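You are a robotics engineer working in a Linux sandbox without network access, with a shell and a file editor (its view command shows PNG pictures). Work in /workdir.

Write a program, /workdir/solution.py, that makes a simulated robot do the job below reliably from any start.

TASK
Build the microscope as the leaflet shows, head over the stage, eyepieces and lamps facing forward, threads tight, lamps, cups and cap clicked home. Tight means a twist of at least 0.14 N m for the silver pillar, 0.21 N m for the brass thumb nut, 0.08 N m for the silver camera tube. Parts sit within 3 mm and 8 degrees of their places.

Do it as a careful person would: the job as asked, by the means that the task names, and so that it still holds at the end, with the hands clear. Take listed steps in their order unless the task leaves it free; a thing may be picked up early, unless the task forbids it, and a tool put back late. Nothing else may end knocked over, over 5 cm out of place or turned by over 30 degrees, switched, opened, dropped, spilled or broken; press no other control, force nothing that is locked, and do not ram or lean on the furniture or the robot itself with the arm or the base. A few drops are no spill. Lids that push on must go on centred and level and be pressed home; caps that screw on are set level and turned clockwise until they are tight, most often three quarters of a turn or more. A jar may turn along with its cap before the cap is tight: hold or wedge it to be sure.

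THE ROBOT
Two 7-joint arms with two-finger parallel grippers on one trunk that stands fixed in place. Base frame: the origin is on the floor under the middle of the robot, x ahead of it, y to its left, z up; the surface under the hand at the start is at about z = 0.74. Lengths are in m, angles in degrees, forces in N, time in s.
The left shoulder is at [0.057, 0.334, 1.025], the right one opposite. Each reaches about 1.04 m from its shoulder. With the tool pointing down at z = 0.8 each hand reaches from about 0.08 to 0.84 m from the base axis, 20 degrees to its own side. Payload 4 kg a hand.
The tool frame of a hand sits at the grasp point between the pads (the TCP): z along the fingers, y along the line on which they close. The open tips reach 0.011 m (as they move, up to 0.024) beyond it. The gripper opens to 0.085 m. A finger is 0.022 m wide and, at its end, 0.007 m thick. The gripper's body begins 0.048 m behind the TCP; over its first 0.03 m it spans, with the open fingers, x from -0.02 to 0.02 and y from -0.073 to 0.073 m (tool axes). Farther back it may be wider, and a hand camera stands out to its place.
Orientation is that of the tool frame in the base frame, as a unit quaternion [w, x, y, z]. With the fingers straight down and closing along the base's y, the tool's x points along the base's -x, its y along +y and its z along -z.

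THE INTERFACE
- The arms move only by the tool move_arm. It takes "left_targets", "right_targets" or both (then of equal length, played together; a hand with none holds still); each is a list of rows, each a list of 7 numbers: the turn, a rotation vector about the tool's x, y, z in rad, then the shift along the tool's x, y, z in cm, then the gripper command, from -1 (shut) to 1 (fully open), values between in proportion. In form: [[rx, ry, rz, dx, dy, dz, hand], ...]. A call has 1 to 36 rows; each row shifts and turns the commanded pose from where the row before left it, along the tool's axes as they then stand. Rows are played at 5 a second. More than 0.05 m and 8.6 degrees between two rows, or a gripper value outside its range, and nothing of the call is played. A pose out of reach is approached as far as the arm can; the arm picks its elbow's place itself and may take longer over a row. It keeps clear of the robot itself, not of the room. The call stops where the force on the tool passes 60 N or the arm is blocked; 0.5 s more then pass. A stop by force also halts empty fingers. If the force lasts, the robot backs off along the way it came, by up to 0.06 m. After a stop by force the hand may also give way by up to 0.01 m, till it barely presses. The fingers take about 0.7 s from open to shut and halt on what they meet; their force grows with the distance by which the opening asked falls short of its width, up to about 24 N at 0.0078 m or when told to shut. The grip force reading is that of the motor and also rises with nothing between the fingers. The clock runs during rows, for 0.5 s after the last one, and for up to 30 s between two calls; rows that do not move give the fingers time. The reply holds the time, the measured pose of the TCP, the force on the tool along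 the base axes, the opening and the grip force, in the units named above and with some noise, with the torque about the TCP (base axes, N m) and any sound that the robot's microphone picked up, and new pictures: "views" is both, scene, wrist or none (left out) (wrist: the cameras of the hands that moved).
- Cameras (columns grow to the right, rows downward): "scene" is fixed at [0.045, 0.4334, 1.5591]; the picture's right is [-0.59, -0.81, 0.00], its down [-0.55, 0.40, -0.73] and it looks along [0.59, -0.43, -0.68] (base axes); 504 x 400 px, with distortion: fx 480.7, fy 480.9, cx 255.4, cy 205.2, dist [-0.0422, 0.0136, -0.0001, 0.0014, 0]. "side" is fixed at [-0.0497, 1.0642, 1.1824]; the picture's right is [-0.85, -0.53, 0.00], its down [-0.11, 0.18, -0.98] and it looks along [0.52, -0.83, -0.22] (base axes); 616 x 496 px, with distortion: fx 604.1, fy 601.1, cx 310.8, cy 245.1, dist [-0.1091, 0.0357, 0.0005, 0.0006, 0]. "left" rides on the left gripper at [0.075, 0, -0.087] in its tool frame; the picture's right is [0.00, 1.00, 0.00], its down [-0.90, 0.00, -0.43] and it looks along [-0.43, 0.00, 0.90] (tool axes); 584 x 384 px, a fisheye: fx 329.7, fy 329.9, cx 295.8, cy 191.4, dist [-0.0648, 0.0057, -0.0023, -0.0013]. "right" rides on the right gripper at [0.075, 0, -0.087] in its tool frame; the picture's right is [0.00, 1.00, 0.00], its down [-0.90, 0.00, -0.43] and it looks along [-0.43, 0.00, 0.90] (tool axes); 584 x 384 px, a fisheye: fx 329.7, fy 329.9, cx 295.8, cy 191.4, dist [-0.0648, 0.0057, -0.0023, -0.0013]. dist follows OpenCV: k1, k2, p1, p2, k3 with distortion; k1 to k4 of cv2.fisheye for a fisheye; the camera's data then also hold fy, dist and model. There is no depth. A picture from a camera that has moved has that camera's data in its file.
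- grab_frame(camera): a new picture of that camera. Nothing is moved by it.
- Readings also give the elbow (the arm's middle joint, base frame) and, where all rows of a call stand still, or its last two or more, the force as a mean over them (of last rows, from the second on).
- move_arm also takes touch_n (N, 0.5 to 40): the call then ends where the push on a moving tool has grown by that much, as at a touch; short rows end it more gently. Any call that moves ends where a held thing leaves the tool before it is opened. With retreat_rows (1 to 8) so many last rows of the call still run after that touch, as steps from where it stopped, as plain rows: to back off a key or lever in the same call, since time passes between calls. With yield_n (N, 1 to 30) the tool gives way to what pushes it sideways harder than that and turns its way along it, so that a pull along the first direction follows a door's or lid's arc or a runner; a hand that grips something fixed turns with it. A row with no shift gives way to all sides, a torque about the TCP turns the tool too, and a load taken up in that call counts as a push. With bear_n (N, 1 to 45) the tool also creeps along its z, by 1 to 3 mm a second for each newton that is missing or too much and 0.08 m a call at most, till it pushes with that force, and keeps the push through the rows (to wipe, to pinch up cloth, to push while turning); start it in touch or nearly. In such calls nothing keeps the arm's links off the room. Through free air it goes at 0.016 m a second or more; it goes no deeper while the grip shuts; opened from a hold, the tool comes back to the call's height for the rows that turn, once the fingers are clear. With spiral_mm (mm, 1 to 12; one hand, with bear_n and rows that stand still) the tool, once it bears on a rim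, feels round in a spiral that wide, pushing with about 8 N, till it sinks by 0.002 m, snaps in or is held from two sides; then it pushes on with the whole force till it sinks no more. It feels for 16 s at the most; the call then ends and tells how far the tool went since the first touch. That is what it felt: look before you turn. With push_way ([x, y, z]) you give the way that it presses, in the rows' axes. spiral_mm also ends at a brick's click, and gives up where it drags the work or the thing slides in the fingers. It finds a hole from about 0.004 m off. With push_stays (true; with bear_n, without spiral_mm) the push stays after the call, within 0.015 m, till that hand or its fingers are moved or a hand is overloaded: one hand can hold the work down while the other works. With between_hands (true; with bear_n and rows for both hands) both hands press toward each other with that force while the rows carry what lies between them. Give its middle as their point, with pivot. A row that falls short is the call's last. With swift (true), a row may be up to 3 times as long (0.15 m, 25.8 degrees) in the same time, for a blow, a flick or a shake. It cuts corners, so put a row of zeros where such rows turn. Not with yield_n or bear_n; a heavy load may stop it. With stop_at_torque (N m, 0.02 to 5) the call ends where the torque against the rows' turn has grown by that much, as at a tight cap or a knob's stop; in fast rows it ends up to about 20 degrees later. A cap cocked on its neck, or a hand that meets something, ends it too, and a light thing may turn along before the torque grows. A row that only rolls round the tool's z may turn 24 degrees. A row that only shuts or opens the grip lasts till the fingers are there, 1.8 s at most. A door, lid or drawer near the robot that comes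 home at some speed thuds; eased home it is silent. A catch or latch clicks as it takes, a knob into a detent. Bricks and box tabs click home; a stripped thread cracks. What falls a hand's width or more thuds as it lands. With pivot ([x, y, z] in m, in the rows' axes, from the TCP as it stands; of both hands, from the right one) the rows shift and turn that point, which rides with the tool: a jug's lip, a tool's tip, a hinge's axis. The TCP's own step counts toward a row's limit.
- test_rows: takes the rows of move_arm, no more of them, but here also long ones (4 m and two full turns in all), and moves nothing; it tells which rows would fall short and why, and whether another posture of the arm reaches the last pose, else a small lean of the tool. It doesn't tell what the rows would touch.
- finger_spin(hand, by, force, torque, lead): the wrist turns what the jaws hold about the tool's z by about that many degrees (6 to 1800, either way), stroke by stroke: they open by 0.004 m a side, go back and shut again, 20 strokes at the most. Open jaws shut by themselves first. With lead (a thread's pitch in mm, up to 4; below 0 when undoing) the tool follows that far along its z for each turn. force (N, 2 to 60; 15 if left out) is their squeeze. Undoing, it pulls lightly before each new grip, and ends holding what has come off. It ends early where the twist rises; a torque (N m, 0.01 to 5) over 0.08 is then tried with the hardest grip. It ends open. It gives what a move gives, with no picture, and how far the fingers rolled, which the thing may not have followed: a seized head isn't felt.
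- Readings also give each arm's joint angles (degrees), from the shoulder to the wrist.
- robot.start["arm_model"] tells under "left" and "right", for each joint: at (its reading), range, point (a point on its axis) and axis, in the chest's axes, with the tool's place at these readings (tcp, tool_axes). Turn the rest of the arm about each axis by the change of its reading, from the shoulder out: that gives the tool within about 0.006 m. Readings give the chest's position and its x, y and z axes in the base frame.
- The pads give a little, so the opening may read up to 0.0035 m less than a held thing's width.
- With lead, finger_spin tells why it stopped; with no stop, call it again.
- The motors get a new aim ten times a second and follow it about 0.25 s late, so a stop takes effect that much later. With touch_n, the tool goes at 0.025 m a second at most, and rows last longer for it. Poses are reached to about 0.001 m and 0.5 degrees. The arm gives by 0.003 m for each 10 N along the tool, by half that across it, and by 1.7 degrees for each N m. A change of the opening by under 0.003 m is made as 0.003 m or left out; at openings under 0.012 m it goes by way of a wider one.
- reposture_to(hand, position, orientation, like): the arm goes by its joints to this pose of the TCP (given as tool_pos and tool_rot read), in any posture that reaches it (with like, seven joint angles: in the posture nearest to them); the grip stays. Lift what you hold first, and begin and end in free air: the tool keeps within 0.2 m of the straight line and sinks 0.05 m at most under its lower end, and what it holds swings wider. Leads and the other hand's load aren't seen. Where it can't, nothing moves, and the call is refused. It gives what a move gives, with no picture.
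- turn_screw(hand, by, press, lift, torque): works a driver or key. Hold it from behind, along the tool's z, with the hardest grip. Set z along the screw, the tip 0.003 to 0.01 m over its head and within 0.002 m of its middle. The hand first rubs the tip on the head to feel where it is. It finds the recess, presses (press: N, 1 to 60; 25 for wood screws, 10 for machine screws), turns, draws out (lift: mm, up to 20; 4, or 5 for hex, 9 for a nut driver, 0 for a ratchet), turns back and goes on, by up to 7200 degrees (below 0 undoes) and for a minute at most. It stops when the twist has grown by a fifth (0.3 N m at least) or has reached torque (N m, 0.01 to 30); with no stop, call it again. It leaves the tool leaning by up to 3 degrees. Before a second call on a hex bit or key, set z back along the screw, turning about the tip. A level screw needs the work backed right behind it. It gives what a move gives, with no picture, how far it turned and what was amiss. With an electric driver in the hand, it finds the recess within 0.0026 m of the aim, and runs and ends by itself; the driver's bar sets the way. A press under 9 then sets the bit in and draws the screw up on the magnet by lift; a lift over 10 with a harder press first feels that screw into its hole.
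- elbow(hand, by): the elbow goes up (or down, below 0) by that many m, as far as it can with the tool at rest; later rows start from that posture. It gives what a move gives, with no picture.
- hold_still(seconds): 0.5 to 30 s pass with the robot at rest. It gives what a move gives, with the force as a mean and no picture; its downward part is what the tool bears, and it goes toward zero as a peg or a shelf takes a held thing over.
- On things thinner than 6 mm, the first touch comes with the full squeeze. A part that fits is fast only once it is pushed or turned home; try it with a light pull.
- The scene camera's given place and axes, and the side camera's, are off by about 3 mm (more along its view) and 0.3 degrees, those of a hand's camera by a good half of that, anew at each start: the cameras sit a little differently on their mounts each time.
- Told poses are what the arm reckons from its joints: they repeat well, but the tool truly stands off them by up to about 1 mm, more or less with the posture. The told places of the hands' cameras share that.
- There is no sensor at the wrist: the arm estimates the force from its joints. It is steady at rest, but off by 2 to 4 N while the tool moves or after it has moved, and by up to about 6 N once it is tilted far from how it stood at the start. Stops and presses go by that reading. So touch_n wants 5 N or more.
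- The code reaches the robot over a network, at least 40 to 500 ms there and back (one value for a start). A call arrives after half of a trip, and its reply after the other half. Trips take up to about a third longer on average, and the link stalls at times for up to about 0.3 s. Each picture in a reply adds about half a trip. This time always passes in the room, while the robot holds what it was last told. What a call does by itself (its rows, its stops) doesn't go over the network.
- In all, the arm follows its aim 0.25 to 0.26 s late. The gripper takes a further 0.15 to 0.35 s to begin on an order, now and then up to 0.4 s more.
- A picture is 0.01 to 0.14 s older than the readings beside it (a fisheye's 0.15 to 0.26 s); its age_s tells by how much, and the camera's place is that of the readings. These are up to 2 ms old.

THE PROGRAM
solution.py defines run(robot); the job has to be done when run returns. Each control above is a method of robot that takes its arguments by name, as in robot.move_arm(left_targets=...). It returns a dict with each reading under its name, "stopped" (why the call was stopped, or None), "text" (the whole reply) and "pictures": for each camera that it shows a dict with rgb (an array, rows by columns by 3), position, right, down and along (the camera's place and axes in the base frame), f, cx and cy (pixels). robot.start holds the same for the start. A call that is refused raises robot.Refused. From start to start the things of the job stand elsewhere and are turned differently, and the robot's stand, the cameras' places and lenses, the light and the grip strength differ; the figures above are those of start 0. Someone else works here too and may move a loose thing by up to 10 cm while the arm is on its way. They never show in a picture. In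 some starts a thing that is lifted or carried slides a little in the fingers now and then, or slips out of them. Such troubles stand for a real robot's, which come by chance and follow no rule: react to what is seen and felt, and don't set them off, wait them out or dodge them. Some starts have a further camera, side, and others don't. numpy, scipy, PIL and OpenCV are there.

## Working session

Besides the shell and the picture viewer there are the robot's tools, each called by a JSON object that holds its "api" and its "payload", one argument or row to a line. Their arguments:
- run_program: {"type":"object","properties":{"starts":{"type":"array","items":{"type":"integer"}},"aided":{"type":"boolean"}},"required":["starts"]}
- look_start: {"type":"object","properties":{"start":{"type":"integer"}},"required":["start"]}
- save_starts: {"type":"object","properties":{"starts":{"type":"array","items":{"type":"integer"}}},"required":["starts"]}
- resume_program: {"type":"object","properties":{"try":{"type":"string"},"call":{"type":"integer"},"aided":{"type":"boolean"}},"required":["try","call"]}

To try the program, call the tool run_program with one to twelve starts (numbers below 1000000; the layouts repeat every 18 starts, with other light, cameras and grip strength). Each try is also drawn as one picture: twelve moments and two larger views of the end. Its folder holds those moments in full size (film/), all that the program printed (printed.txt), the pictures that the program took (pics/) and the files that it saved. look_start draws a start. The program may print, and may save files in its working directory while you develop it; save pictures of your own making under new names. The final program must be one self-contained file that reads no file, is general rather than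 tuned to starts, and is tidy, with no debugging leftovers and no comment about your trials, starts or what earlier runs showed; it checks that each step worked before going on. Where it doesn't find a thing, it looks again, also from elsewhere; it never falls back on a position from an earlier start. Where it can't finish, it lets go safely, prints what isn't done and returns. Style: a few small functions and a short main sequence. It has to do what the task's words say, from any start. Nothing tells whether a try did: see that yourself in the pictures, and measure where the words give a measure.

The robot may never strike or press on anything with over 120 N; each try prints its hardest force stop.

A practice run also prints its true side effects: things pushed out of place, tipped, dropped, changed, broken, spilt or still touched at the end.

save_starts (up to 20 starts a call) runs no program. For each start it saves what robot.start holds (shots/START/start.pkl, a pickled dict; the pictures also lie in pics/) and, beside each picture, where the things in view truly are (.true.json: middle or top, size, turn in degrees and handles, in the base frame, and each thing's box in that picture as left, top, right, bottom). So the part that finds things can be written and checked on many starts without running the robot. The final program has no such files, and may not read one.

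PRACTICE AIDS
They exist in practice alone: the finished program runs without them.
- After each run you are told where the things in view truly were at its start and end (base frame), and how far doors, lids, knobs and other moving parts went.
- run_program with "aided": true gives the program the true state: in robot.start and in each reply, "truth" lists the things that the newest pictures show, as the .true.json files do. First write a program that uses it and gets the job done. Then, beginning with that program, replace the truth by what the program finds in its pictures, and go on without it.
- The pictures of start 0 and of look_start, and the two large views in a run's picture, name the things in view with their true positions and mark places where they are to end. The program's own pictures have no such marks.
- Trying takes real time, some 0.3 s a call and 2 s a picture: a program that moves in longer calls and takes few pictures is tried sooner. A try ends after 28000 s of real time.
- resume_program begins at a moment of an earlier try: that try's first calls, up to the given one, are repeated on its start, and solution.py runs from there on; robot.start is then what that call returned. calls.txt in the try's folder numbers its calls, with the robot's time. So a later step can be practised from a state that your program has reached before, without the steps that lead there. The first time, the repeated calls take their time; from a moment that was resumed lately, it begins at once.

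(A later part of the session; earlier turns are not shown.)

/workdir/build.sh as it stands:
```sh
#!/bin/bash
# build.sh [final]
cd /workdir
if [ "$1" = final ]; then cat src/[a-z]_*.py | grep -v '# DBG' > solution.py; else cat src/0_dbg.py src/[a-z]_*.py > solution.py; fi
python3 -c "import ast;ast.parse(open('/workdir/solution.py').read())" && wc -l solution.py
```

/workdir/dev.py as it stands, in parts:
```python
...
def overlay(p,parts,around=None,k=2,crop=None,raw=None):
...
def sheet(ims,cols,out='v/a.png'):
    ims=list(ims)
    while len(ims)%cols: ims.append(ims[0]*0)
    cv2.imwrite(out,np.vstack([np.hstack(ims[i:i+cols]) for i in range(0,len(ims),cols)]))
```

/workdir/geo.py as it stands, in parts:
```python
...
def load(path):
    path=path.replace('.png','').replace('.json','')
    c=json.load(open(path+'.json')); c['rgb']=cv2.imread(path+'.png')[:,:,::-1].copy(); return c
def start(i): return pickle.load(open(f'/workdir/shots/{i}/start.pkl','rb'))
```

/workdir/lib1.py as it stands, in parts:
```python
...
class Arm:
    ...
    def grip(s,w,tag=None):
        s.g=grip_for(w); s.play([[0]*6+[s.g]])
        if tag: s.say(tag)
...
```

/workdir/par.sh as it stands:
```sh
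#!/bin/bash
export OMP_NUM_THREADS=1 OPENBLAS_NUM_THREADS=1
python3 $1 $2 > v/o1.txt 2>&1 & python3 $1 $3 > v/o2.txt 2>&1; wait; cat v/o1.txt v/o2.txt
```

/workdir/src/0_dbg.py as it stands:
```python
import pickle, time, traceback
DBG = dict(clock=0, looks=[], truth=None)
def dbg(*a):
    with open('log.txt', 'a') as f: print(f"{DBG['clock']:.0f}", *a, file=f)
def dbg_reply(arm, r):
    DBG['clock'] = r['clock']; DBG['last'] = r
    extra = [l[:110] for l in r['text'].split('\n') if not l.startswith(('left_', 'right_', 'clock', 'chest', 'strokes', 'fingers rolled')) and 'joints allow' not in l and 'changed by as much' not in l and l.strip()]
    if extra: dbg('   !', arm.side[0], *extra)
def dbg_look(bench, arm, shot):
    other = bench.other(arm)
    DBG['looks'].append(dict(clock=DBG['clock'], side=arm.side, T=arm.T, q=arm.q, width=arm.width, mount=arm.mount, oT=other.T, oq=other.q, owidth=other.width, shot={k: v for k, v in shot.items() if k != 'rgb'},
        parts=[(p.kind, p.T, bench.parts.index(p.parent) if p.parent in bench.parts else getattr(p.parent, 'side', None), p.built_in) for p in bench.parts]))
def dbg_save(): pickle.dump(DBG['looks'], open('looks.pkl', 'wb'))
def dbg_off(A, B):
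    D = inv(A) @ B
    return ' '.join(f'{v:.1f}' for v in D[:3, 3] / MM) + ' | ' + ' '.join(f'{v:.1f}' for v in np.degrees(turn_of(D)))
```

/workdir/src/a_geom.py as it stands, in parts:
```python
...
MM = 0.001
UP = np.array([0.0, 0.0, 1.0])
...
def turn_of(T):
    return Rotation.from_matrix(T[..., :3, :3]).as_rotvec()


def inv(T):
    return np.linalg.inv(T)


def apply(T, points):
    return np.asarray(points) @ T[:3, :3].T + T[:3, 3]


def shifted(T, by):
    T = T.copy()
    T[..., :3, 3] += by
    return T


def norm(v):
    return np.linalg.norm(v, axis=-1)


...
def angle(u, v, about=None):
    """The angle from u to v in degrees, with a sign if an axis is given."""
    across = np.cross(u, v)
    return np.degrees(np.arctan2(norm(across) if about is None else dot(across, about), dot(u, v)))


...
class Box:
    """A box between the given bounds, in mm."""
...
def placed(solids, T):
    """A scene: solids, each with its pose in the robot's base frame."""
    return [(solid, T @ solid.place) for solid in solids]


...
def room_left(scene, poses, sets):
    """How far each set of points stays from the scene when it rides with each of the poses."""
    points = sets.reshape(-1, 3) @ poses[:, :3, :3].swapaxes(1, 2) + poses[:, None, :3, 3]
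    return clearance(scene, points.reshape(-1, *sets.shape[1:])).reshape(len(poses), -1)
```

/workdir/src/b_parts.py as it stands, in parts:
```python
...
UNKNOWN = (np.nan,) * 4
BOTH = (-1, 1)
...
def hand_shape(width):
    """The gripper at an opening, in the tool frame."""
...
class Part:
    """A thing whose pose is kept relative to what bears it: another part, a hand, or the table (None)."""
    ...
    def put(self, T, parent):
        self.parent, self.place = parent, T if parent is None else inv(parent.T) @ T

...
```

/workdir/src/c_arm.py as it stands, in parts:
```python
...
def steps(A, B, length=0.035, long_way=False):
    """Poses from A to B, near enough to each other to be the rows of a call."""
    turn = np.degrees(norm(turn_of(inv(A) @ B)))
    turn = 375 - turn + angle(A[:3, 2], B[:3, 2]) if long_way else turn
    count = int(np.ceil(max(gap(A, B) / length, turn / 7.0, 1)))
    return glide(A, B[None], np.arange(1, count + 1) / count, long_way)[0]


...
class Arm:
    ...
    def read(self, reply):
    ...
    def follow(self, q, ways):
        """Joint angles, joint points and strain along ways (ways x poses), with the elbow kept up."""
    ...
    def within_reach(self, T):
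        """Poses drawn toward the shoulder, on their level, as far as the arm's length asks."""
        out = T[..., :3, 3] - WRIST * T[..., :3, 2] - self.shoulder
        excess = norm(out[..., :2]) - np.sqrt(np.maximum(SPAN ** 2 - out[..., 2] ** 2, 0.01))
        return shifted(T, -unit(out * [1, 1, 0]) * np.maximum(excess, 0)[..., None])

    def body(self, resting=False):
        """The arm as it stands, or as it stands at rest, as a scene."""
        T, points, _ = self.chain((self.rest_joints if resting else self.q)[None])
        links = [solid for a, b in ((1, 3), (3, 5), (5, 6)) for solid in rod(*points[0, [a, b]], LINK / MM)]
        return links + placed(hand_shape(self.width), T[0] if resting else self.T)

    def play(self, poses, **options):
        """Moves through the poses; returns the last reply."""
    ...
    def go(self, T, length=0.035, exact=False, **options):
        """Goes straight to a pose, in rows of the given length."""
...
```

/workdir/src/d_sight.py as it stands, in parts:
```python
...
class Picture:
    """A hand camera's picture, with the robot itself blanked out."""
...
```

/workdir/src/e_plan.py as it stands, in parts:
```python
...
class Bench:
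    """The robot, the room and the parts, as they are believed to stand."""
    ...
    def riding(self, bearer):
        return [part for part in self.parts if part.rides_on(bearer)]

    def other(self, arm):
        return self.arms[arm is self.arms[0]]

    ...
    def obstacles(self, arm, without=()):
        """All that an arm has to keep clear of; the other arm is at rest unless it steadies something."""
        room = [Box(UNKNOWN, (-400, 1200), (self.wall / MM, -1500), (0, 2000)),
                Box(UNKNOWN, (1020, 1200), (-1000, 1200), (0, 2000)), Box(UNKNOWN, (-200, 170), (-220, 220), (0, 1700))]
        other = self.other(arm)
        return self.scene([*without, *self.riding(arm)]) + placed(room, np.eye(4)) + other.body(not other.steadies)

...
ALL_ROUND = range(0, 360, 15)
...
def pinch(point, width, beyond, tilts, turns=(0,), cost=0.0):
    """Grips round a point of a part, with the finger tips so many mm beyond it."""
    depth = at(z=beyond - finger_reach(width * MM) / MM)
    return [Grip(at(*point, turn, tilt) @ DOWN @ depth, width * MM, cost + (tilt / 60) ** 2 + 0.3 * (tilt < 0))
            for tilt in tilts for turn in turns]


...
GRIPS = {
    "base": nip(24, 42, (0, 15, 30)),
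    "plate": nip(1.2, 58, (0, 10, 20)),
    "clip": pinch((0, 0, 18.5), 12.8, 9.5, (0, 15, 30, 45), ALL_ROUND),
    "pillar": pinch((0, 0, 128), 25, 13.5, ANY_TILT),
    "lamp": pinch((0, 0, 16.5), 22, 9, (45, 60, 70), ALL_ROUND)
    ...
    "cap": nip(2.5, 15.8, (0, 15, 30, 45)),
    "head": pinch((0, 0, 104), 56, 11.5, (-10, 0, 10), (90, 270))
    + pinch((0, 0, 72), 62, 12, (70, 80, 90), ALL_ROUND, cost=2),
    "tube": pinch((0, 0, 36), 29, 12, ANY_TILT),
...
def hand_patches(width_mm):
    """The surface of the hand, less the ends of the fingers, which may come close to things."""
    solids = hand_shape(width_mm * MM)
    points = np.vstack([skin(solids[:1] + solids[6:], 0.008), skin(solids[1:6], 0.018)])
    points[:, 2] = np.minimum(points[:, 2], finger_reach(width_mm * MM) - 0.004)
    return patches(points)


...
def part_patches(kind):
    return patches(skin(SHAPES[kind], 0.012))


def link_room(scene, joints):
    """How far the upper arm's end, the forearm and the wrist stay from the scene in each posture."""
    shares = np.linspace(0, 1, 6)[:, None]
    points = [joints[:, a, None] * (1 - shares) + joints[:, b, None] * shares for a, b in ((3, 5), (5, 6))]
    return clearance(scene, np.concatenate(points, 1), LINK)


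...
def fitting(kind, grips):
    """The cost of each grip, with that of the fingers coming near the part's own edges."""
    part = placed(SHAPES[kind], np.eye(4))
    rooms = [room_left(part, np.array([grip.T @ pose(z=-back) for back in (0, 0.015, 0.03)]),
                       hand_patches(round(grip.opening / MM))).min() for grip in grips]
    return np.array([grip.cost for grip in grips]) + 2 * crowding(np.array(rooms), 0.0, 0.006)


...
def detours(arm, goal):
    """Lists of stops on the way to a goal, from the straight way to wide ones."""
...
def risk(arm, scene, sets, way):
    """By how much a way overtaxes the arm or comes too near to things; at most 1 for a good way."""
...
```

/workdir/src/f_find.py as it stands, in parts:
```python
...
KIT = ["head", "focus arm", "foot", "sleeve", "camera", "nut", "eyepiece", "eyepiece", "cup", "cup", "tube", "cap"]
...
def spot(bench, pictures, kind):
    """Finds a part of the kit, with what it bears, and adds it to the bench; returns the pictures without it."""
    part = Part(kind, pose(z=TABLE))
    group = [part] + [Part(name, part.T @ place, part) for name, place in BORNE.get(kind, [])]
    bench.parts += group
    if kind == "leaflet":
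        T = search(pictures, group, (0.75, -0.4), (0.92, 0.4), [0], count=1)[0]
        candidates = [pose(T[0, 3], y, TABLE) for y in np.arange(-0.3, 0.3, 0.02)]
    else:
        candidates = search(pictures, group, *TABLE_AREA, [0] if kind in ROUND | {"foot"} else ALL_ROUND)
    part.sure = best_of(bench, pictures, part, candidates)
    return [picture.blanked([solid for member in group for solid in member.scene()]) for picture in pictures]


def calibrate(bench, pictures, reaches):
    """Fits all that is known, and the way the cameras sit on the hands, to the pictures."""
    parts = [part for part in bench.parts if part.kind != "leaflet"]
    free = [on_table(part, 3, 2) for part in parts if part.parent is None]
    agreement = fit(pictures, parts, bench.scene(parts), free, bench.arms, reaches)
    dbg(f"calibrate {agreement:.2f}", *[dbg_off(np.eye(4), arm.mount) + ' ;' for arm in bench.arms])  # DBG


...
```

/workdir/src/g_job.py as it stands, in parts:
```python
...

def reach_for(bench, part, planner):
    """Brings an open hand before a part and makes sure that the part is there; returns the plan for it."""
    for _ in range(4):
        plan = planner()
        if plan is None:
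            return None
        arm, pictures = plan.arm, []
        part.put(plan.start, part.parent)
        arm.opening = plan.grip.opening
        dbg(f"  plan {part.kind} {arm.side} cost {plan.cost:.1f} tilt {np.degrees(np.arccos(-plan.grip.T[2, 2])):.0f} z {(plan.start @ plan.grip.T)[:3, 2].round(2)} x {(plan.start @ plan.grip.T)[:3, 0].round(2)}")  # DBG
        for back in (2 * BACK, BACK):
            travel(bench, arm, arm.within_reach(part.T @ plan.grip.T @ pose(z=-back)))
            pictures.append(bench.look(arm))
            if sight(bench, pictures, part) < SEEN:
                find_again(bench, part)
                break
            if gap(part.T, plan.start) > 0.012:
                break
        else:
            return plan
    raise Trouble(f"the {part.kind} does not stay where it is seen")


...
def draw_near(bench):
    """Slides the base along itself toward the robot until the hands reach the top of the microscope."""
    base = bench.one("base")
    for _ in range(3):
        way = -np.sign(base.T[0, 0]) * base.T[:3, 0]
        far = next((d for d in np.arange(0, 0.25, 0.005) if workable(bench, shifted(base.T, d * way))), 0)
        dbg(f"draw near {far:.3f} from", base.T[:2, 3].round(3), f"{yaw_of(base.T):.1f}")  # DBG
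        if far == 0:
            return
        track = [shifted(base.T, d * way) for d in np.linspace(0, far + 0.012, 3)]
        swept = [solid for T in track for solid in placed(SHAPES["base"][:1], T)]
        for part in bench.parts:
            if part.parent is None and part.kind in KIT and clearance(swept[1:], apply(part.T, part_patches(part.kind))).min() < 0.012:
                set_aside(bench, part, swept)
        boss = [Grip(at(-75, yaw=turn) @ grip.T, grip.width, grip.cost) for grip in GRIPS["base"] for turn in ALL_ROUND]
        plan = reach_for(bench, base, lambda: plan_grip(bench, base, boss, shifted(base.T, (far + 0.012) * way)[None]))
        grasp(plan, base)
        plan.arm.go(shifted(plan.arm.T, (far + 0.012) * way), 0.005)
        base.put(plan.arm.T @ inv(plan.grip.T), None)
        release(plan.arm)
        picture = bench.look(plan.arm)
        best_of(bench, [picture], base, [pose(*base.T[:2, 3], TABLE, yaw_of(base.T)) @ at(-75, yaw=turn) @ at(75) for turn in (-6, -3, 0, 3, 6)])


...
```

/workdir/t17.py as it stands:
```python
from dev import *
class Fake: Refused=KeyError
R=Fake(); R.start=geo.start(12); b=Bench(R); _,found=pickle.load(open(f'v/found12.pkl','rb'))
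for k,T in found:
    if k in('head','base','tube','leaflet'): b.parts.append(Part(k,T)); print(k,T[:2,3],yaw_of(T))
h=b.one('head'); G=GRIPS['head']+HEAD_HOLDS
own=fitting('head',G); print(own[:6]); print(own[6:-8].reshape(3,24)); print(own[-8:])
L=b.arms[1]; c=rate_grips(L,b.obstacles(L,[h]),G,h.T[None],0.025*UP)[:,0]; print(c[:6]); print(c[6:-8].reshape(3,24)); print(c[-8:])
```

```bash
cd /workdir && for s in 0 3 8; do echo == $s; grep -v -E '^\s+(File|~|\^|raise|travel|survey|pictures|draw_near|plan.arm)|Traceback' runs/020_start$s/log.txt | cut -c1-150; done
```

```text
== 0
5    ! l left hand out of reach, approached as far as the arm can: row 1
66    base [ 0.501 -0.032] 3 [0.52 0.18 0.12]
66    tray [ 0.67  -0.292] -161 [0.42 0.07 0.05]
66 calibrate 0.64 1.4 0.1 -5.7 | 0.3 -0.4 0.3 ; -1.1 1.8 -0.4 | -0.1 -0.2 0.1 ;
66    head [0.58  0.341] -42 [0.5  0.21 0.17]
66    focus arm [0.546 0.186] -14 [0.67 0.22 0.11]
66    foot [0.703 0.033] 0 [0.65 0.2  0.17]
66    sleeve [0.743 0.356] -0 [0.71 0.08 0.07]
66    camera [ 0.498 -0.28 ] -0 [0.74 0.14 0.08]
66    nut [ 0.305 -0.648] -0 [0.08 0.08 0.07]
66    eyepiece [ 0.733 -0.086] -0 [0.67 0.2  0.14]
66    eyepiece [ 0.54  -0.187] -0 [0.66 0.2  0.14]
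66    cup [ 0.611 -0.474] -0 [0.63 0.6  0.19]
66    cup [ 0.391 -0.297] -0 [0.6  0.19 0.16]
66    tube [0.737 0.209] -0 [0.57 0.14 0.13]
66    cap [ 0.611 -0.643] 0 [0.17 0.15 0.15]
66    leaflet [ 0.786 -0.117] 1 [0.16 0.15 0.15]
66    way l risk 1.02 legs [15, 3]
112    way l risk 4.84 legs [2, 12]
<run_path>.Trouble: the left arm finds no free way

== 3
62    base [0.609 0.006] 176 [0.65 0.28 0.02]
62    tray [ 0.669 -0.248] -180 [0.52 0.06 0.06]
62 calibrate 0.65 -0.4 0.9 -3.5 | -0.3 0.2 -0.1 ; 0.3 -0.6 1.6 | 0.2 -0.1 -0.1 ;
62    head [0.474 0.312] 156 [0.52 0.18 0.13]
62    focus arm [0.635 0.201] -179 [0.7  0.36 0.33]
62    foot [0.733 0.183] 0 [0.65 0.22 0.21]
62    sleeve [0.872 0.199] -0 [0.7  0.07 0.05]
62    camera [ 0.456 -0.403] -0 [0.64 0.16 0.06]
62    nut [0.554 0.528] -0 [0.19 0.08 0.08]
62    eyepiece [ 0.497 -0.278] -0 [0.67 0.6  0.2 ]
62    eyepiece [ 0.586 -0.505] 0 [0.6 0.2 0.1]
62    cup [ 0.861 -0.372] 0 [0.54 0.51 0.21]
62    cup [ 0.568 -0.433] -0 [0.51 0.21 0.18]
62    tube [0.762 0.421] -0 [0.61 0.13 0.13]
62    cap [ 0.603 -0.644] 0 [0.16 0.15 0.15]
62    leaflet [ 0.805 -0.094] -1 [0.17 0.16 0.15]
123 calibrate 0.58 1.0 1.6 -3.3 | -0.3 0.3 -0.1 ; 1.7 -0.1 2.1 | 0.2 -0.0 -0.1 ;
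123 draw near 0.060 from [0.609 0.005] 175.5
123   plan base right cost 1.3 tilt nan z [-0.  0. -1.] x [ 0.18 -0.98 -0.  ]
135    sight[16] base 0.68 0.68 : 0.5 0.7 0.0 | 0.0 0.0 0.1 : 0.0 0.0 0.0 | 0.0 0.0 -0.0
137    sight[17] base 0.60 0.60 : -0.3 -0.3 0.0 | 0.0 0.0 0.1 : -0.0 -0.0 0.0 | 0.0 0.0 0.0
146    grasp w 42.1 of 42.0 F [ 0.  -0.6  2.1]
<run_path>.Trouble: the right hand did not get where it should: None

== 8
0    way l risk 1.41 legs [26]
67    base [ 0.34  -0.004] -172 [0.01 0.01 0.  ]
67    tray [ 0.663 -0.365] 180 [0.67 0.06 0.05]
67 calibrate 0.43 0.2 0.4 -1.2 | -0.1 0.0 0.0 ; -0.4 0.0 -0.3 | -0.1 0.1 0.1 ;
67    head [0.522 0.176] -20 [0.51 0.14 0.13]
67    focus arm [0.578 0.055] -1 [0.67 0.2  0.11]
67    foot [0.786 0.063] -0 [0.62 0.09 0.06]
67    sleeve [0.714 0.284] -0 [0.69 0.11 0.08]
67    camera [ 0.562 -0.451] 0 [0.69 0.15 0.15]
67    nut [0.604 0.478] -0 [0.11 0.11 0.09]
67    eyepiece [ 0.654 -0.524] 0 [0.64 0.63 0.07]
67    eyepiece [ 0.812 -0.346] 0 [0.63 0.22 0.07]
67    cup [ 0.466 -0.516] -0 [0.59 0.58 0.18]
67    cup [ 0.847 -0.47 ] -0 [0.58 0.18 0.18]
67    tube [0.783 0.148] 0 [0.52 0.16 0.14]
67    cap [0.645 0.598] -0 [0.13 0.12 0.12]
67    leaflet [0.803 0.197] 1 [0.15 0.15 0.14]
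67    way l risk 3.54 legs [15]
<run_path>.Trouble: the left arm finds no free way
```

```bash
cd /workdir && cat >> dev.py <<'E'
class Fake: Refused=KeyError
def looks_of(run,st):
    d=f'/workdir/runs/{run:03d}_start{st}'; L=pickle.load(open(d+'/looks.pkl','rb'))
    fs=[f for f in sorted(glob.glob(d+'/pics/*.png'),key=lambda f:int(f.split('/')[-1].split('_')[0])) if '/000_' not in f]
    assert len(fs)==len(L),(len(fs),len(L))
    for l,f in zip(L,fs): l['file']=f
    return L
def bench_of(st,l):
    R=Fake(); R.start=geo.start(st%18); b=Bench(R); arms={a.side:a for a in b.arms}
    A=arms[l['side']]; O=b.other(A); A.T,A.q,A.width,A.mount=l['T'],l['q'],l['width'],l['mount']; O.T,O.q,O.width=l['oT'],l['oq'],l['owidth']
    b.parts=[Part(k,T) for k,T,_,_ in l['parts']]
    for p,(k,T,par,built) in zip(b.parts,l['parts']):
        p.built_in=built
        if par is not None: p.put(T,arms[par] if isinstance(par,str) else b.parts[par])
    for p,(k,T,par,built) in zip(b.parts,l['parts']): p.put(T,p.parent)
    b.wall=min([b.wall]+[p.T[1,3]-0.13 for p in b.parts])
    return b,A
def picture_of(b,l):
    A=[a for a in b.arms if a.side==l['side']][0]; O=b.other(A); keep=(A.T,A.q,A.width,O.T,O.q,O.width)
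    A.T,A.q,A.width=l['T'],l['q'],l['width']; O.T,O.q,O.width=l['oT'],l['oq'],l['owidth']
    raw=cv2.imread(l['file'])[:,:,::-1].copy()
    p=Picture(dict(l['shot'],rgb=raw),A,placed(hand_shape(A.width),A.T)+O.body()); p.raw=raw
    A.T,A.q,A.width,O.T,O.q,O.width=keep
    return p
E
cat > t18.py <<'E'
from dev import *
L=looks_of(20,8); b,A=bench_of(8,L[0])
ps=[picture_of(b,l) for l in L[:12]]
sheet([cv2.resize(overlay(p,[],k=1),None,fx=.75,fy=.75) for p in ps],4)
E
python3 t18.py
```

```text
(no output)
```

View /workdir/v/a.png

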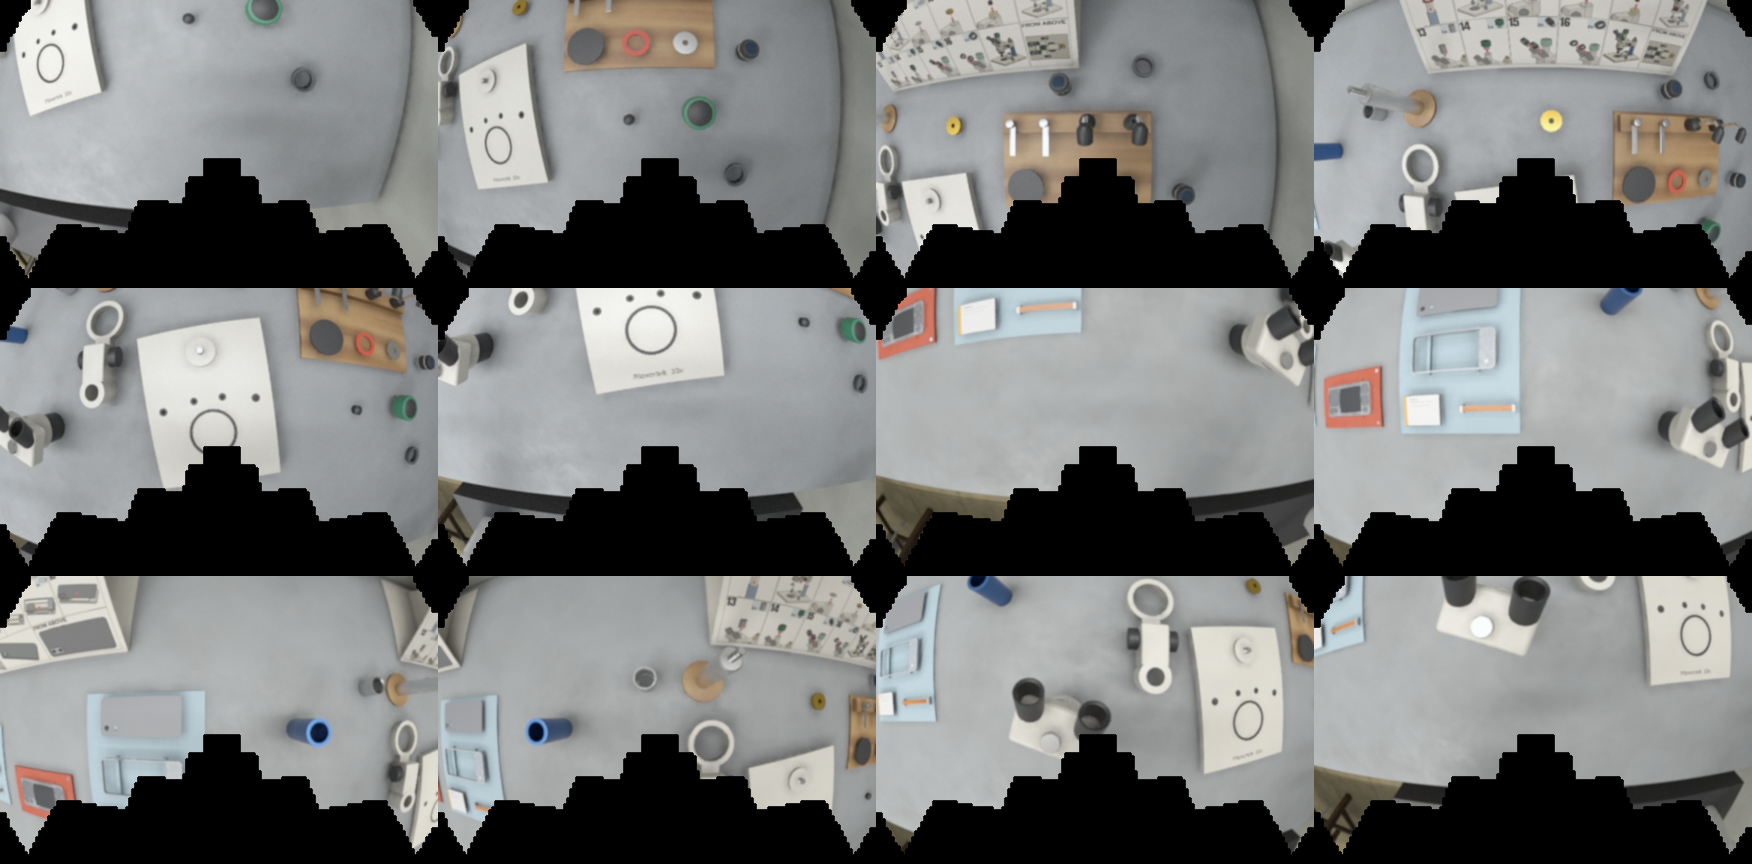

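```bash
cd /workdir && sed -i 's/part = Part(kind, pose(z=TABLE))/part = Part(kind, pose(0.6, 0, TABLE))/' src/f_find.py && cat > t19.py <<'E'
from dev import *
def explain(b,arm,goal):
    scene, sets = b.obstacles(arm), hand_patches(round(max(arm.width, arm.opening) / MM))
    for part in b.riding(arm): sets = np.vstack([sets, apply(inv(arm.T) @ part.T, part_patches(part.kind))])
    for stops in detours(arm, goal):
        ends = list(zip([arm.T] + stops, stops)); turning = np.argmax([norm(turn_of(inv(A) @ B)) for A, B in ends])
        for lw in (False, True):
            legs = [steps(A, B, long_way=lw and k == turning) for k, (A, B) in enumerate(ends)]
            legs = [arm.within_reach(leg) for leg, (A, B) in zip(legs, ends) if not np.allclose(A, B, atol=0.002)]
            way=np.concatenate(legs+[goal[None]]); poses=np.concatenate([arm.T[None], way]); q,j,s=(v[0] for v in arm.follow(arm.q,poses[None])); k=s.argmax()
            print([len(l) for l in legs],lw,'risk %.2f strain %.2f at %d'%(risk(arm,scene,sets,way),s.max(),k),np.degrees(q[k]).round(),'hand %.0f link %.0f'%(room_left(scene,poses,sets).min()*1e3,link_room(scene,j).min()*1e3))
if __name__=='__main__':
    L=looks_of(20,0); b,A=bench_of(0,L[-1]); A.opening=0; print(A.side,np.degrees(A.q),A.T[:3,3]); explain(b,A,A.rest)
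    R=Fake(); R.start=geo.start(8); b=Bench(R); A=b.arms[1]; print(np.degrees(A.q),A.T[:3,3]); explain(b,A,A.rest)
E
python3 t19.py | cut -c1-150
```

```text
left [ 55.2  46.6  30.3  75.6 -23.8  64.1 -82.3] [ 0.5  -0.03  0.86]
[12] False risk 4.94 strain 0.08 at 8 [ 25.  18.  12.  94.  -4.  68. -32.] hand 30 link -14
[46] True risk 100.00 strain 100.00 at 46 [  31.   13.   40.   92.   -8.   78. -350.] hand 30 link -38
[2, 12] False risk 4.84 strain 0.07 at 11 [ 19.  16.  10.  93.  -3.  72. -24.] hand 30 link -13
[2, 46] True risk 100.00 strain 100.00 at 48 [  31.   13.   40.   92.   -8.   78. -350.] hand 30 link -39
[3, 11] False risk 5.42 strain 0.07 at 13 [13. 12. 11. 92. -2. 76. -7.] hand 30 link -19
[3, 46] True risk 100.00 strain 100.00 at 49 [  31.   13.   40.   92.   -8.   78. -350.] hand 30 link -42
[5, 11] False risk 5.71 strain 0.07 at 16 [ 8. 11. 11. 91. -2. 78.  3.] hand 30 link -22
[5, 46] True risk 100.00 strain 100.00 at 51 [  31.   13.   40.   92.   -8.   78. -350.] hand 30 link -43
[7, 11, 1] False risk 5.73 strain 0.10 at 7 [ 46.  38.  16.  47. -10.  96. -94.] hand 30 link -22
[7, 46, 1] True risk 100.00 strain 100.00 at 54 [  30.   13.   39.   92.   -8.   78. -350.] hand 30 link -43
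[8, 11, 3] False risk 5.54 strain 0.50 at 8 [ 44.  40.  16.  31. -11. 110. -95.] hand 30 link -20
[8, 46, 3] True risk 100.00 strain 100.00 at 55 [  30.   11.   39.   83.   -7.   88. -351.] hand 30 link -39
[4, 11] False risk 5.70 strain 0.07 at 15 [ 9. 11. 12. 91. -2. 78.  3.] hand 30 link -22
[4, 46] True risk 100.00 strain 100.00 at 50 [  31.   13.   40.   92.   -8.   78. -350.] hand 30 link -43
[2, 12, 2, 2] False risk 5.05 strain 0.07 at 11 [ 20.  15.  10.  93.  -3.  72. -24.] hand 30 link -16
[2, 46, 2, 2] True risk 100.00 strain 100.00 at 50 [  30.   11.   39.   84.   -7.   87. -351.] hand 30 link -40
[4, 9, 6] False risk 8.08 strain 0.07 at 17 [22.  8. 16. 92. -2. 81. -5.] hand 30 link -46
[4, 46, 6] True risk 100.00 strain 100.00 at 55 [  40.   11.   45.   93.   -8.   80. -354.] hand 30 link -65
[2, 9, 6, 2] False risk 7.61 strain 0.07 at 19 [16. 11. 21. 92. -4. 78.  5.] hand 30 link -41
[2, 46, 6, 2] True risk 100.00 strain 100.00 at 52 [  46.    8.   45.   87.   -6.   87. -361.] hand 30 link -67
[8, 11, 2, 2] False risk 5.67 strain 0.17 at 8 [ 45.  39.  16.  37. -10. 105. -95.] hand 30 link -22
[8, 46, 2, 2] True risk 100.00 strain 100.00 at 57 [  29.   12.   38.   87.   -7.   84. -351.] hand 30 link -42
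[2, 12, 2, 2] False risk 5.05 strain 0.07 at 11 [ 20.  15.  10.  93.  -3.  72. -24.] hand 30 link -16
[2, 46, 2, 2] True risk 100.00 strain 100.00 at 50 [  30.   11.   39.   84.   -7.   87. -351.] hand 30 link -40
[8, 9, 6, 2] False risk 7.59 strain 0.17 at 8 [ 45.  39.  16.  37. -10. 105. -95.] hand 30 link -41
[8, 46, 6, 2] True risk 100.00 strain 100.00 at 61 [  34.   12.   45.   88.   -9.   84. -349.] hand 30 link -62
[2, 9, 6, 2] False risk 7.61 strain 0.07 at 19 [16. 11. 21. 92. -4. 78.  5.] hand 30 link -41
[2, 46, 6, 2] True risk 100.00 strain 100.00 at 52 [  46.    8.   45.   87.   -6.   87. -361.] hand 30 link -67
[  8.2  34.8 -31.2  72.2  17.6  77.7 141.5] [0.53 0.11 1.  ]
[26] False risk 1.41 strain 0.31 at 0 [ 10.  34. -28.  72.  16.  77. 143.] hand 30 link 21
[28] True risk 100.00 strain 100.00 at 5 [  6.  29. -25.  78.  13.  76. 180.] hand 30 link 30
[1, 26] False risk 1.50 strain 0.34 at 1 [ 11.  33. -26.  69.  14.  81. 144.] hand 30 link 20
[1, 28] True risk 100.00 strain 100.00 at 5 [  8.  29. -24.  74.  12.  79. 174.] hand 30 link 30
[3, 26, 1] False risk 1.63 strain 0.41 at 3 [ 14.  32. -22.  60.  11.  91. 147.] hand 30 link 19
[3, 28, 1] True risk 100.00 strain 100.00 at 32 [-19.  13. -23.  90.   5.  78. 356.] hand 30 link 30
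[5, 26, 3] False risk 1.76 strain 0.48 at 5 [ 17.  32. -18.  47.  10. 102. 149.] hand 30 link 17
[5, 28, 3] True risk 100.00 strain 100.00 at 34 [-18.  12. -21.  82.   4.  87. 357.] hand 30 link 30
[1, 26] False risk 1.59 strain 0.34 at 1 [ 11.  34. -26.  72.  14.  77. 144.] hand 30 link 19
[1, 28] True risk 100.00 strain 100.00 at 5 [  8.  30. -24.  76.  12.  76. 174.] hand 30 link 30
[2, 26, 2, 2] False risk 1.58 strain 0.38 at 2 [ 13.  32. -24.  65.  13.  85. 146.] hand 30 link 19
[2, 28, 2, 2] True risk 100.00 strain 100.00 at 32 [-19.  12. -23.  82.   5.  87. 356.] hand 30 link 30
[1, 26, 6] False risk 4.79 strain 0.34 at 1 [ 11.  34. -26.  72.  14.  77. 144.] hand 30 link -13
[1, 28, 6] True risk 100.00 strain 100.00 at 30 [ -2.   6. -28.  89.   3.  86. 334.] hand 30 link 5
[2, 26, 6, 2] False risk 4.76 strain 0.38 at 2 [ 13.  32. -24.  65.  13.  85. 146.] hand 30 link -13
[2, 28, 6, 2] True risk 100.00 strain 100.00 at 31 [ -2.   6. -27.  87.   3.  87. 335.] hand 30 link 5
[4, 26, 2, 2] False risk 1.69 strain 0.45 at 4 [ 16.  32. -20.  52.  11.  98. 148.] hand 30 link 18
[4, 28, 2, 2] True risk 100.00 strain 100.00 at 35 [-18.  12. -21.  86.   4.  83. 356.] hand 30 link 30
[2, 26, 2, 2] False risk 1.58 strain 0.38 at 2 [ 13.  32. -24.  65.  13.  85. 146.] hand 30 link 19
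[2, 28, 2, 2] True risk 100.00 strain 100.00 at 32 [-19.  12. -23.  82.   5.  87. 356.] hand 30 link 30
[4, 26, 6, 2] False risk 4.80 strain 0.45 at 4 [ 16.  32. -20.  52.  11.  98. 148.] hand 30 link -13
[4, 28, 6, 2] True risk 100.00 strain 100.00 at 33 [ -0.   6. -25.  87.   3.  87. 335.] hand 30 link 4
[2, 26, 6, 2] False risk 4.76 strain 0.38 at 2 [ 13.  32. -24.  65.  13.  85. 146.] hand 30 link -13
[2, 28, 6, 2] True risk 100.00 strain 100.00 at 31 [ -2.   6. -27.  87.   3.  87. 335.] hand 30 link 5
```

```bash
cd /workdir && python3 - <<'E'
p='src/e_plan.py'; s=open(p).read()
s=s.replace('''                Box(UNKNOWN, (1020, 1200), (-1000, 1200), (0, 2000)), Box(UNKNOWN, (-200, 170), (-220, 220), (0, 1700))]''','''                Box(UNKNOWN, (1020, 1200), (-1000, 1200), (0, 2000)),
                Box(UNKNOWN, (-200, 170), (-220, 220), (0, 1150)), Box(UNKNOWN, (-200, 130), (-120, 120), (0, 1600))]''')
s=s.replace('''pinch((0, 0, 72), 62, 12, (70, 80, 90), ALL_ROUND, cost=2)''','''pinch((0, 0, 66), 62, 12, (75, 82, 90), ALL_ROUND, cost=2)''')
open(p,'w').write(s)
p='src/g_job.py'; s=open(p).read()
s=s.replace('''        plan.arm.go(shifted(plan.arm.T, (far + 0.012) * way), 0.005)
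''','''        shove(plan.arm, shifted(plan.arm.T, (far + 0.012) * way))
''')
s=s.replace('''def reach_for(''','''def shove(arm, T):
    """Moves something that resists toward a pose of the hand, and then stops pushing."""
    arm.play([*steps(arm.T, T, 0.005), T])
    arm.play([arm.T @ inv(T) @ arm.T])


def reach_for(''')
s=s.replace("np.degrees(np.arccos(-plan.grip.T[2, 2]))","angle(-plan.grip.T[:3, 2], UP)")
open(p,'w').write(s)
E
python3 t19.py | cut -c1-150 | awk 'NR<4 || (NR>30 && NR<34)'; python3 t17.py | tail -12; python3 t16.py 12
cat > t20.py <<'E'
from dev import *
run=int(sys.argv[1])
for st in [int(a) for a in sys.argv[2:]]:
    L=looks_of(run,st); b,A=bench_of(st,L[0]); pictures=[picture_of(b,l) for l in L[:12]]; t=time.time()
    unexplained = spot(b, spot(b, pictures, "base"), "tray")
    calibrate(b, pictures, (12, 6, 3))
    for kind in KIT + ["leaflet"]: unexplained = spot(b, unexplained, kind)
    print('time',time.time()-t)
E
./par.sh t20.py "20 0" "20 8" | paste -sd' ' | sed 's/  */ /g'
```

```text
left [ 55.2  46.6  30.3  75.6 -23.8  64.1 -82.3] [ 0.5  -0.03  0.86]
[12] False risk 0.50 strain 0.08 at 8 [ 25.  18.  12.  94.  -4.  68. -32.] hand 30 link 30
[46] True risk 100.00 strain 100.00 at 46 [  31.   13.   40.   92.   -8.   78. -350.] hand 30 link 30
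[26] False risk 0.50 strain 0.31 at 0 [ 10.  34. -28.  72.  16.  77. 143.] hand 30 link 30
[28] True risk 100.00 strain 100.00 at 5 [  6.  29. -25.  78.  13.  76. 180.] hand 30 link 30
[1, 26] False risk 0.50 strain 0.34 at 1 [ 11.  33. -26.  69.  14.  81. 144.] hand 30 link 30
head [0.83 0.14] -82.12499738089554
tube [0.57 0.19] 0.004281537329435487
[ inf  inf 0.68 0.68  inf  inf]
[[4.2   inf  inf  inf  inf  inf  inf  inf  inf  inf  inf  inf 4.2   inf  inf  inf  inf  inf  inf  inf  inf  inf  inf  inf]
 [3.87 4.16 4.66  inf  inf  inf 4.65  inf  inf  inf 4.66 4.16 3.87 4.16 4.66  inf  inf  inf 4.65  inf  inf  inf 4.66 4.16]
 [4.25 4.25 4.25 4.27 4.29 4.28 4.25 4.28 4.29 4.27 4.25 4.25 4.25 4.25 4.25 4.27 4.29 4.28 4.25 4.28 4.29 4.27 4.25 4.25]]
[1.66 2.33 1.96 2.63 1.66 2.33 1.96 2.63]
[inf inf inf inf inf inf]
[[ inf  inf  inf  inf  inf  inf  inf  inf  inf  inf  inf  inf  inf 0.69 1.62 0.44 0.5  0.54  inf 4.02 0.64  inf  inf  inf]
 [ inf  inf  inf  inf  inf  inf  inf  inf  inf  inf  inf  inf  inf 0.85  inf 1.55  inf  inf  inf  inf 1.98  inf  inf  inf]
 [ inf  inf  inf  inf  inf  inf  inf  inf  inf  inf  inf  inf  inf  inf  inf  inf  inf  inf  inf  inf  inf  inf  inf  inf]]
[ inf  inf 0.77  inf  inf  inf  inf  inf]
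12 drag 0.005 0.4 pla r0/1 cli r15/1 cli r15/1 pil r30/1+r0/0 lam r45/2 lam r45/2 sle r45/2 rin r0/1 foc r15/1 was r0/1 nut r0/1+r0/1 cap r0/1 hea NONE>NONE tub r15/0 HOLD l75/2+r0/0 cam r30/1 eye r15/1 eye r15/1 cup r0/1 cup r0/2 7
 base [ 0.5 -0.03] 3 [0.52 0.18 0.12] tray [ 0.67 -0.29] -161 [0.42 0.14 0.11] calibrate 0.64 1.4 0.1 -5.7 | 0.3 -0.4 0.3 ; -1.1 1.8 -0.5 | -0.1 -0.2 0.1 ; head [0.58 0.34] -42 [0.5 0.21 0.15] focus arm [0.55 0.19] -14 [0.67 0.22 0.09] foot [0.7 0.03] 0 [0.66 0.19 0.14] sleeve [0.74 0.36] -0 [0.7 0.17 0.16] camera [ 0.5 -0.28] -0 [0.74 0.18 0.17] nut [ 0.56 -0.39] -0 [0.51 0.25 0.25] eyepiece [ 0.73 -0.09] -0 [0.67 0.66 0.27] eyepiece [ 0.54 -0.19] 0 [0.66 0.61 0.27] cup [ 0.61 -0.47] 0 [0.63 0.6 0.19] cup [ 0.39 -0.3 ] -0 [0.6 0.19 0.17] tube [0.74 0.21] 0 [0.57 0.38 0.24] cap [ 0.42 -0.21] -0 [0.8 0.28 0.25] leaflet [ 0.84 -0.07] 0 [0.6 0.52 0.51] time 33.01740884780884 base [ 0.56 -0.11] -171 [0.82 0.28 0.1 ] tray [ 0.66 -0.36] 180 [0.67 0.18 0.13] calibrate 0.63 -0.1 1.9 -1.2 | -0.0 -0.0 0.0 ; 0.1 0.7 -0.1 | -0.1 -0.0 0.1 ; head [0.52 0.17] -20 [0.51 0.19 0.16] focus arm [0.58 0.06] -1 [0.69 0.22 0.12] foot [0.79 0.06] 0 [0.63 0.13 0.12] sleeve [0.71 0.28] -0 [0.7 0.66 0.16] camera [ 0.56 -0.45] 0 [0.69 0.21 0.15] nut [ 0.76 -0.15] 0 [0.56 0.24 0.12] eyepiece [ 0.65 -0.52] 0 [0.65 0.63 0.28] eyepiece [ 0.81 -0.35] 0 [0.63 0.28 0.23] cup [ 0.47 -0.52] 0 [0.58 0.58 0.18] cup [ 0.85 -0.47] -0 [0.58 0.18 0.18] tube [0.78 0.15] 0 [0.55 0.39 0.26] cap [ 0.55 -0.35] 0 [0.8 0.28 0.27] leaflet [ 0.84 -0.16] 0 [0.59 0.52 0.51] time 30.94619345664978
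```

```bash
cd /workdir && python3 - <<'E'
p='src/e_plan.py'; s=open(p).read()
s=s.replace('''    "head": pinch((0, 0, 104), 56, 11.5, (-10, 0, 10), (90, 270))
    + pinch((0, 0, 66), 62, 12, (75, 82, 90), ALL_ROUND, cost=2),''','''    "head": pinch((0, 0, 104), 56, 11.5, (-5, 0, 5), (90, 270))
    + [grip for s in BOTH for grip in pinch((0, 18 * s, 97), 56, 13, (75, 82), (90 * s,), cost=2)]
    + pinch((0, 0, 62), 62, 12, (75,), ALL_ROUND, cost=3) + pinch((0, 0, 66), 62, 12, (82, 90), ALL_ROUND, cost=3),''')
open(p,'w').write(s)
E
python3 - <<'E'
from dev import *
print(fitting('head',GRIPS['head'])[:34])
E
python3 t16.py 12; ./build.sh
cat > lg.sh <<'E'
#!/bin/bash
# lg.sh RUN START [from-regex]
f=/workdir/runs/$(printf %03d $1)_start$2/log.txt
grep -v -E '^\s+(File|~|\^)|Traceback' $f | sed -n "/${3:-draw near}/,\$p" | sed 's/  */ /g; s/\[ /[/g; s/ \]/]/g; s/-0\.0 /0 /g; s/ 0\.0/ 0/g' | cut -c1-170
E
chmod +x lg.sh
```

```text
[ inf  inf 0.68 0.68  inf  inf 3.79 3.89 3.79 3.89 4.62 5.28 6.18  inf  inf  inf  inf  inf  inf  inf 6.18 5.28 4.62 5.28 6.18  inf  inf  inf  inf  inf  inf  inf 6.18 5.28]
12 drag 0.005 0.4 pla r0/1 cli r15/1 cli r15/1 pil r30/1+r0/0 lam r45/2 lam r45/2 sle r45/2 rin r0/1 foc r15/1 was r0/1 nut r0/1+r0/1 cap r0/1 hea NONE>NONE tub r15/0 HOLD l75/2+r0/0 cam r30/1 eye r15/1 eye r15/1 cup r0/1 cup r0/2 7
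1418 solution.py
```

{"api": "run_program", "payload": {
  "starts": [0,3,8]
}}

```text
start 0: the program ran to its end; ended at 512 s after 370 calls; force stops 0; side effects: none; picture: runs/021_start0/film.png
truly, at the start (base frame, m): microscope base middle [0.501, -0.031, 0.761], turned 93.0 degrees; black stage plate middle [0.65, -0.223, 0.759], turned -71.0 degrees; stage clip middle [0.716, -0.184, 0.768], turned -71.0 degrees; stage clip middle [0.732, -0.232, 0.768], turned -71.0 degrees; blue spacer sleeve middle [0.744, 0.355, 0.787], turned 81.0 degrees; red thrust ring middle [0.674, -0.294, 0.758], turned -71.0 degrees; focus arm middle [0.608, 0.17, 0.765], turned 76.0 degrees; steel washer middle [0.696, -0.36, 0.757], turned -71.0 degrees; microscope head middle [0.588, 0.334, 0.818], turned 48.0 degrees; green eyepiece camera middle [0.5, -0.282, 0.766], turned 91.0 degrees; eyepiece middle [0.734, -0.087, 0.765], turned 110.0 degrees; eyepiece middle [0.542, -0.188, 0.765], turned 4.0 degrees; spot lamp middle [0.76, -0.285, 0.805], turned -71.0 degrees; spot lamp middle [0.78, -0.342, 0.805], turned -71.0 degrees; silver pillar middle [0.704, 0.032, 0.837], turned -125.0 degrees; brass thumb nut middle [0.565, -0.395, 0.747], turned 177.0 degrees
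truly, at the end (base frame, m): microscope base middle [0.501, -0.031, 0.761], turned 93.0 degrees; black stage plate middle [0.54, -0.029, 0.765], turned 63.0 degrees; stage clip middle [0.513, -0.051, 0.766], turned 93.0 degrees; stage clip middle [0.511, -0.01, 0.766], turned 93.0 degrees; blue spacer sleeve middle [0.744, 0.355, 0.787], turned 81.0 degrees; red thrust ring middle [0.673, -0.294, 0.758], turned -71.0 degrees; focus arm middle [0.608, 0.17, 0.765], turned 76.0 degrees; steel washer middle [0.696, -0.36, 0.757], turned -71.0 degrees; microscope head middle [0.588, 0.334, 0.818], turned 48.0 degrees; green eyepiece camera middle [0.5, -0.282, 0.766], turned 91.0 degrees; eyepiece middle [0.734, -0.087, 0.765], turned 110.0 degrees; eyepiece middle [0.542, -0.188, 0.765], turned 4.0 degrees; spot lamp middle [0.76, -0.285, 0.805], turned -71.0 degrees; spot lamp middle [0.779, -0.342, 0.805], turned -71.0 degrees; silver pillar middle [0.704, 0.032, 0.837], turned -125.0 degrees; brass thumb nut middle [0.565, -0.395, 0.747], turned 177.0 degrees
 part)
    ~~~~~~^^^^^^^^^^^^^^^^^^^
  File "solution.py", line 1326, in put_on
    plan = reach_for(bench, part, planner)
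  File "solution.py", line 1151, in reach_for
    raise Trouble(f"the {part.kind} does not stay where it is seen")
<run_path>.Trouble: the pillar does not stay where it is seen

start 3: the program ran to its end; ended at 185 s after 111 calls; force stops 0; side effects: none; picture: runs/021_start3/film.png
truly, at the start (base frame, m): microscope base middle [0.608, 0.005, 0.761], turned -94.0 degrees; black stage plate middle [0.666, -0.176, 0.759], turned -90.0 degrees; stage clip middle [0.741, -0.161, 0.768], turned -90.0 degrees; stage clip middle [0.741, -0.211, 0.768], turned -90.0 degrees; blue spacer sleeve middle [0.87, 0.197, 0.787], turned -118.0 degrees; red thrust ring middle [0.666, -0.251, 0.758], turned -90.0 degrees; focus arm middle [0.57, 0.198, 0.765], turned -89.0 degrees; steel washer middle [0.666, -0.321, 0.757], turned -90.0 degrees; microscope head middle [0.465, 0.313, 0.818], turned -114.0 degrees; green eyepiece camera middle [0.454, -0.406, 0.766], turned -113.0 degrees; eyepiece middle [0.585, -0.507, 0.765], turned -40.0 degrees; eyepiece middle [0.496, -0.28, 0.765], turned -111.0 degrees; spot lamp middle [0.751, -0.271, 0.805], turned -90.0 degrees; spot lamp middle [0.751, -0.331, 0.805], turned -90.0 degrees; silver pillar middle [0.731, 0.182, 0.837], turned -74.0 degrees; brass thumb nut middle [0.761, -0.477, 0.747], turned -7.0 degrees
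truly, at the end (base frame, m): microscope base middle [0.545, 0.007, 0.761], turned -95.0 degrees; black stage plate middle [0.505, 0.01, 0.765], turned 70.0 degrees; stage clip middle [0.741, -0.161, 0.768], turned -90.0 degrees; stage clip middle [0.741, -0.211, 0.768], turned -90.0 degrees; blue spacer sleeve middle [0.87, 0.197, 0.787], turned -118.0 degrees; red thrust ring middle [0.666, -0.251, 0.758], turned -90.0 degrees; focus arm middle [0.57, 0.198, 0.765], turned -89.0 degrees; steel washer middle [0.666, -0.321, 0.757], turned -90.0 degrees; microscope head middle [0.465, 0.313, 0.818], turned -114.0 degrees; green eyepiece camera middle [0.454, -0.406, 0.766], turned -113.0 degrees; eyepiece middle [0.585, -0.507, 0.765], turned -40.0 degrees; eyepiece middle [0.496, -0.28, 0.765], turned -111.0 degrees; spot lamp middle [0.751, -0.271, 0.805], turned -90.0 degrees; spot lamp middle [0.751, -0.331, 0.805], turned -90.0 degrees; silver pillar middle [0.731, 0.182, 0.837], turned -74.0 degrees; brass thumb nut middle [0.761, -0.477, 0.747], turned -7.0 degrees
)
    ~~~~~~^^^^^^^^^^^^^^^^^^^
  File "solution.py", line 1328, in put_on
    set_aside(bench, part)
    ~~~~~~~~~^^^^^^^^^^^^^
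  File "solution.py", line 1217, in set_aside
    raise Trouble(f"no hand can take the {part.kind} where it is")
<run_path>.Trouble: no hand can take the clip where it is

start 8: the program ran to its end; ended at 384 s after 240 calls; force stops 0; side effects: none; picture: runs/021_start8/film.png
truly, at the start (base frame, m): microscope base middle [0.555, -0.113, 0.761], turned -81.0 degrees; black stage plate middle [0.663, -0.29, 0.759], turned -90.0 degrees; stage clip middle [0.738, -0.275, 0.768], turned -90.0 degrees; stage clip middle [0.738, -0.325, 0.768], turned -90.0 degrees; blue spacer sleeve middle [0.715, 0.283, 0.787], turned -164.0 degrees; red thrust ring middle [0.663, -0.365, 0.758], turned -90.0 degrees; focus arm middle [0.642, 0.055, 0.765], turned 89.0 degrees; steel washer middle [0.663, -0.435, 0.757], turned -90.0 degrees; microscope head middle [0.531, 0.172, 0.818], turned 70.0 degrees; green eyepiece camera middle [0.563, -0.45, 0.766], turned -161.0 degrees; eyepiece middle [0.655, -0.523, 0.765], turned 155.0 degrees; eyepiece middle [0.813, -0.346, 0.765], turned -10.0 degrees; spot lamp middle [0.748, -0.385, 0.805], turned -90.0 degrees; spot lamp middle [0.748, -0.445, 0.805], turned -90.0 degrees; silver pillar middle [0.787, 0.063, 0.837], turned -82.0 degrees; brass thumb nut middle [0.761, -0.152, 0.747], turned 49.0 degrees
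truly, at the end (base frame, m): microscope base middle [0.555, -0.113, 0.761], turned -81.0 degrees; black stage plate middle [0.516, -0.119, 0.765], turned 84.0 degrees; stage clip middle [0.541, -0.095, 0.766], turned -81.0 degrees; stage clip middle [0.546, -0.133, 0.766], turned -85.0 degrees; blue spacer sleeve middle [0.715, 0.283, 0.787], turned -164.0 degrees; red thrust ring middle [0.663, -0.365, 0.758], turned -90.0 degrees; focus arm middle [0.642, 0.055, 0.765], turned 89.0 degrees; steel washer middle [0.663, -0.435, 0.757], turned -90.0 degrees; microscope head middle [0.531, 0.172, 0.818], turned 70.0 degrees; green eyepiece camera middle [0.563, -0.45, 0.766], turned -161.0 degrees; eyepiece middle [0.655, -0.523, 0.765], turned 155.0 degrees; eyepiece middle [0.813, -0.346, 0.765], turned -10.0 degrees; spot lamp middle [0.748, -0.385, 0.805], turned -90.0 degrees; spot lamp middle [0.748, -0.445, 0.805], turned -90.0 degrees; silver pillar middle [0.787, 0.063, 0.837], turned -82.0 degrees; brass thumb nut middle [0.761, -0.152, 0.747], turned 49.0 degrees
 part)
    ~~~~~~^^^^^^^^^^^^^^^^^^^
  File "solution.py", line 1326, in put_on
    plan = reach_for(bench, part, planner)
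  File "solution.py", line 1151, in reach_for
    raise Trouble(f"the {part.kind} does not stay where it is seen")
<run_path>.Trouble: the pillar does not stay where it is seen
```

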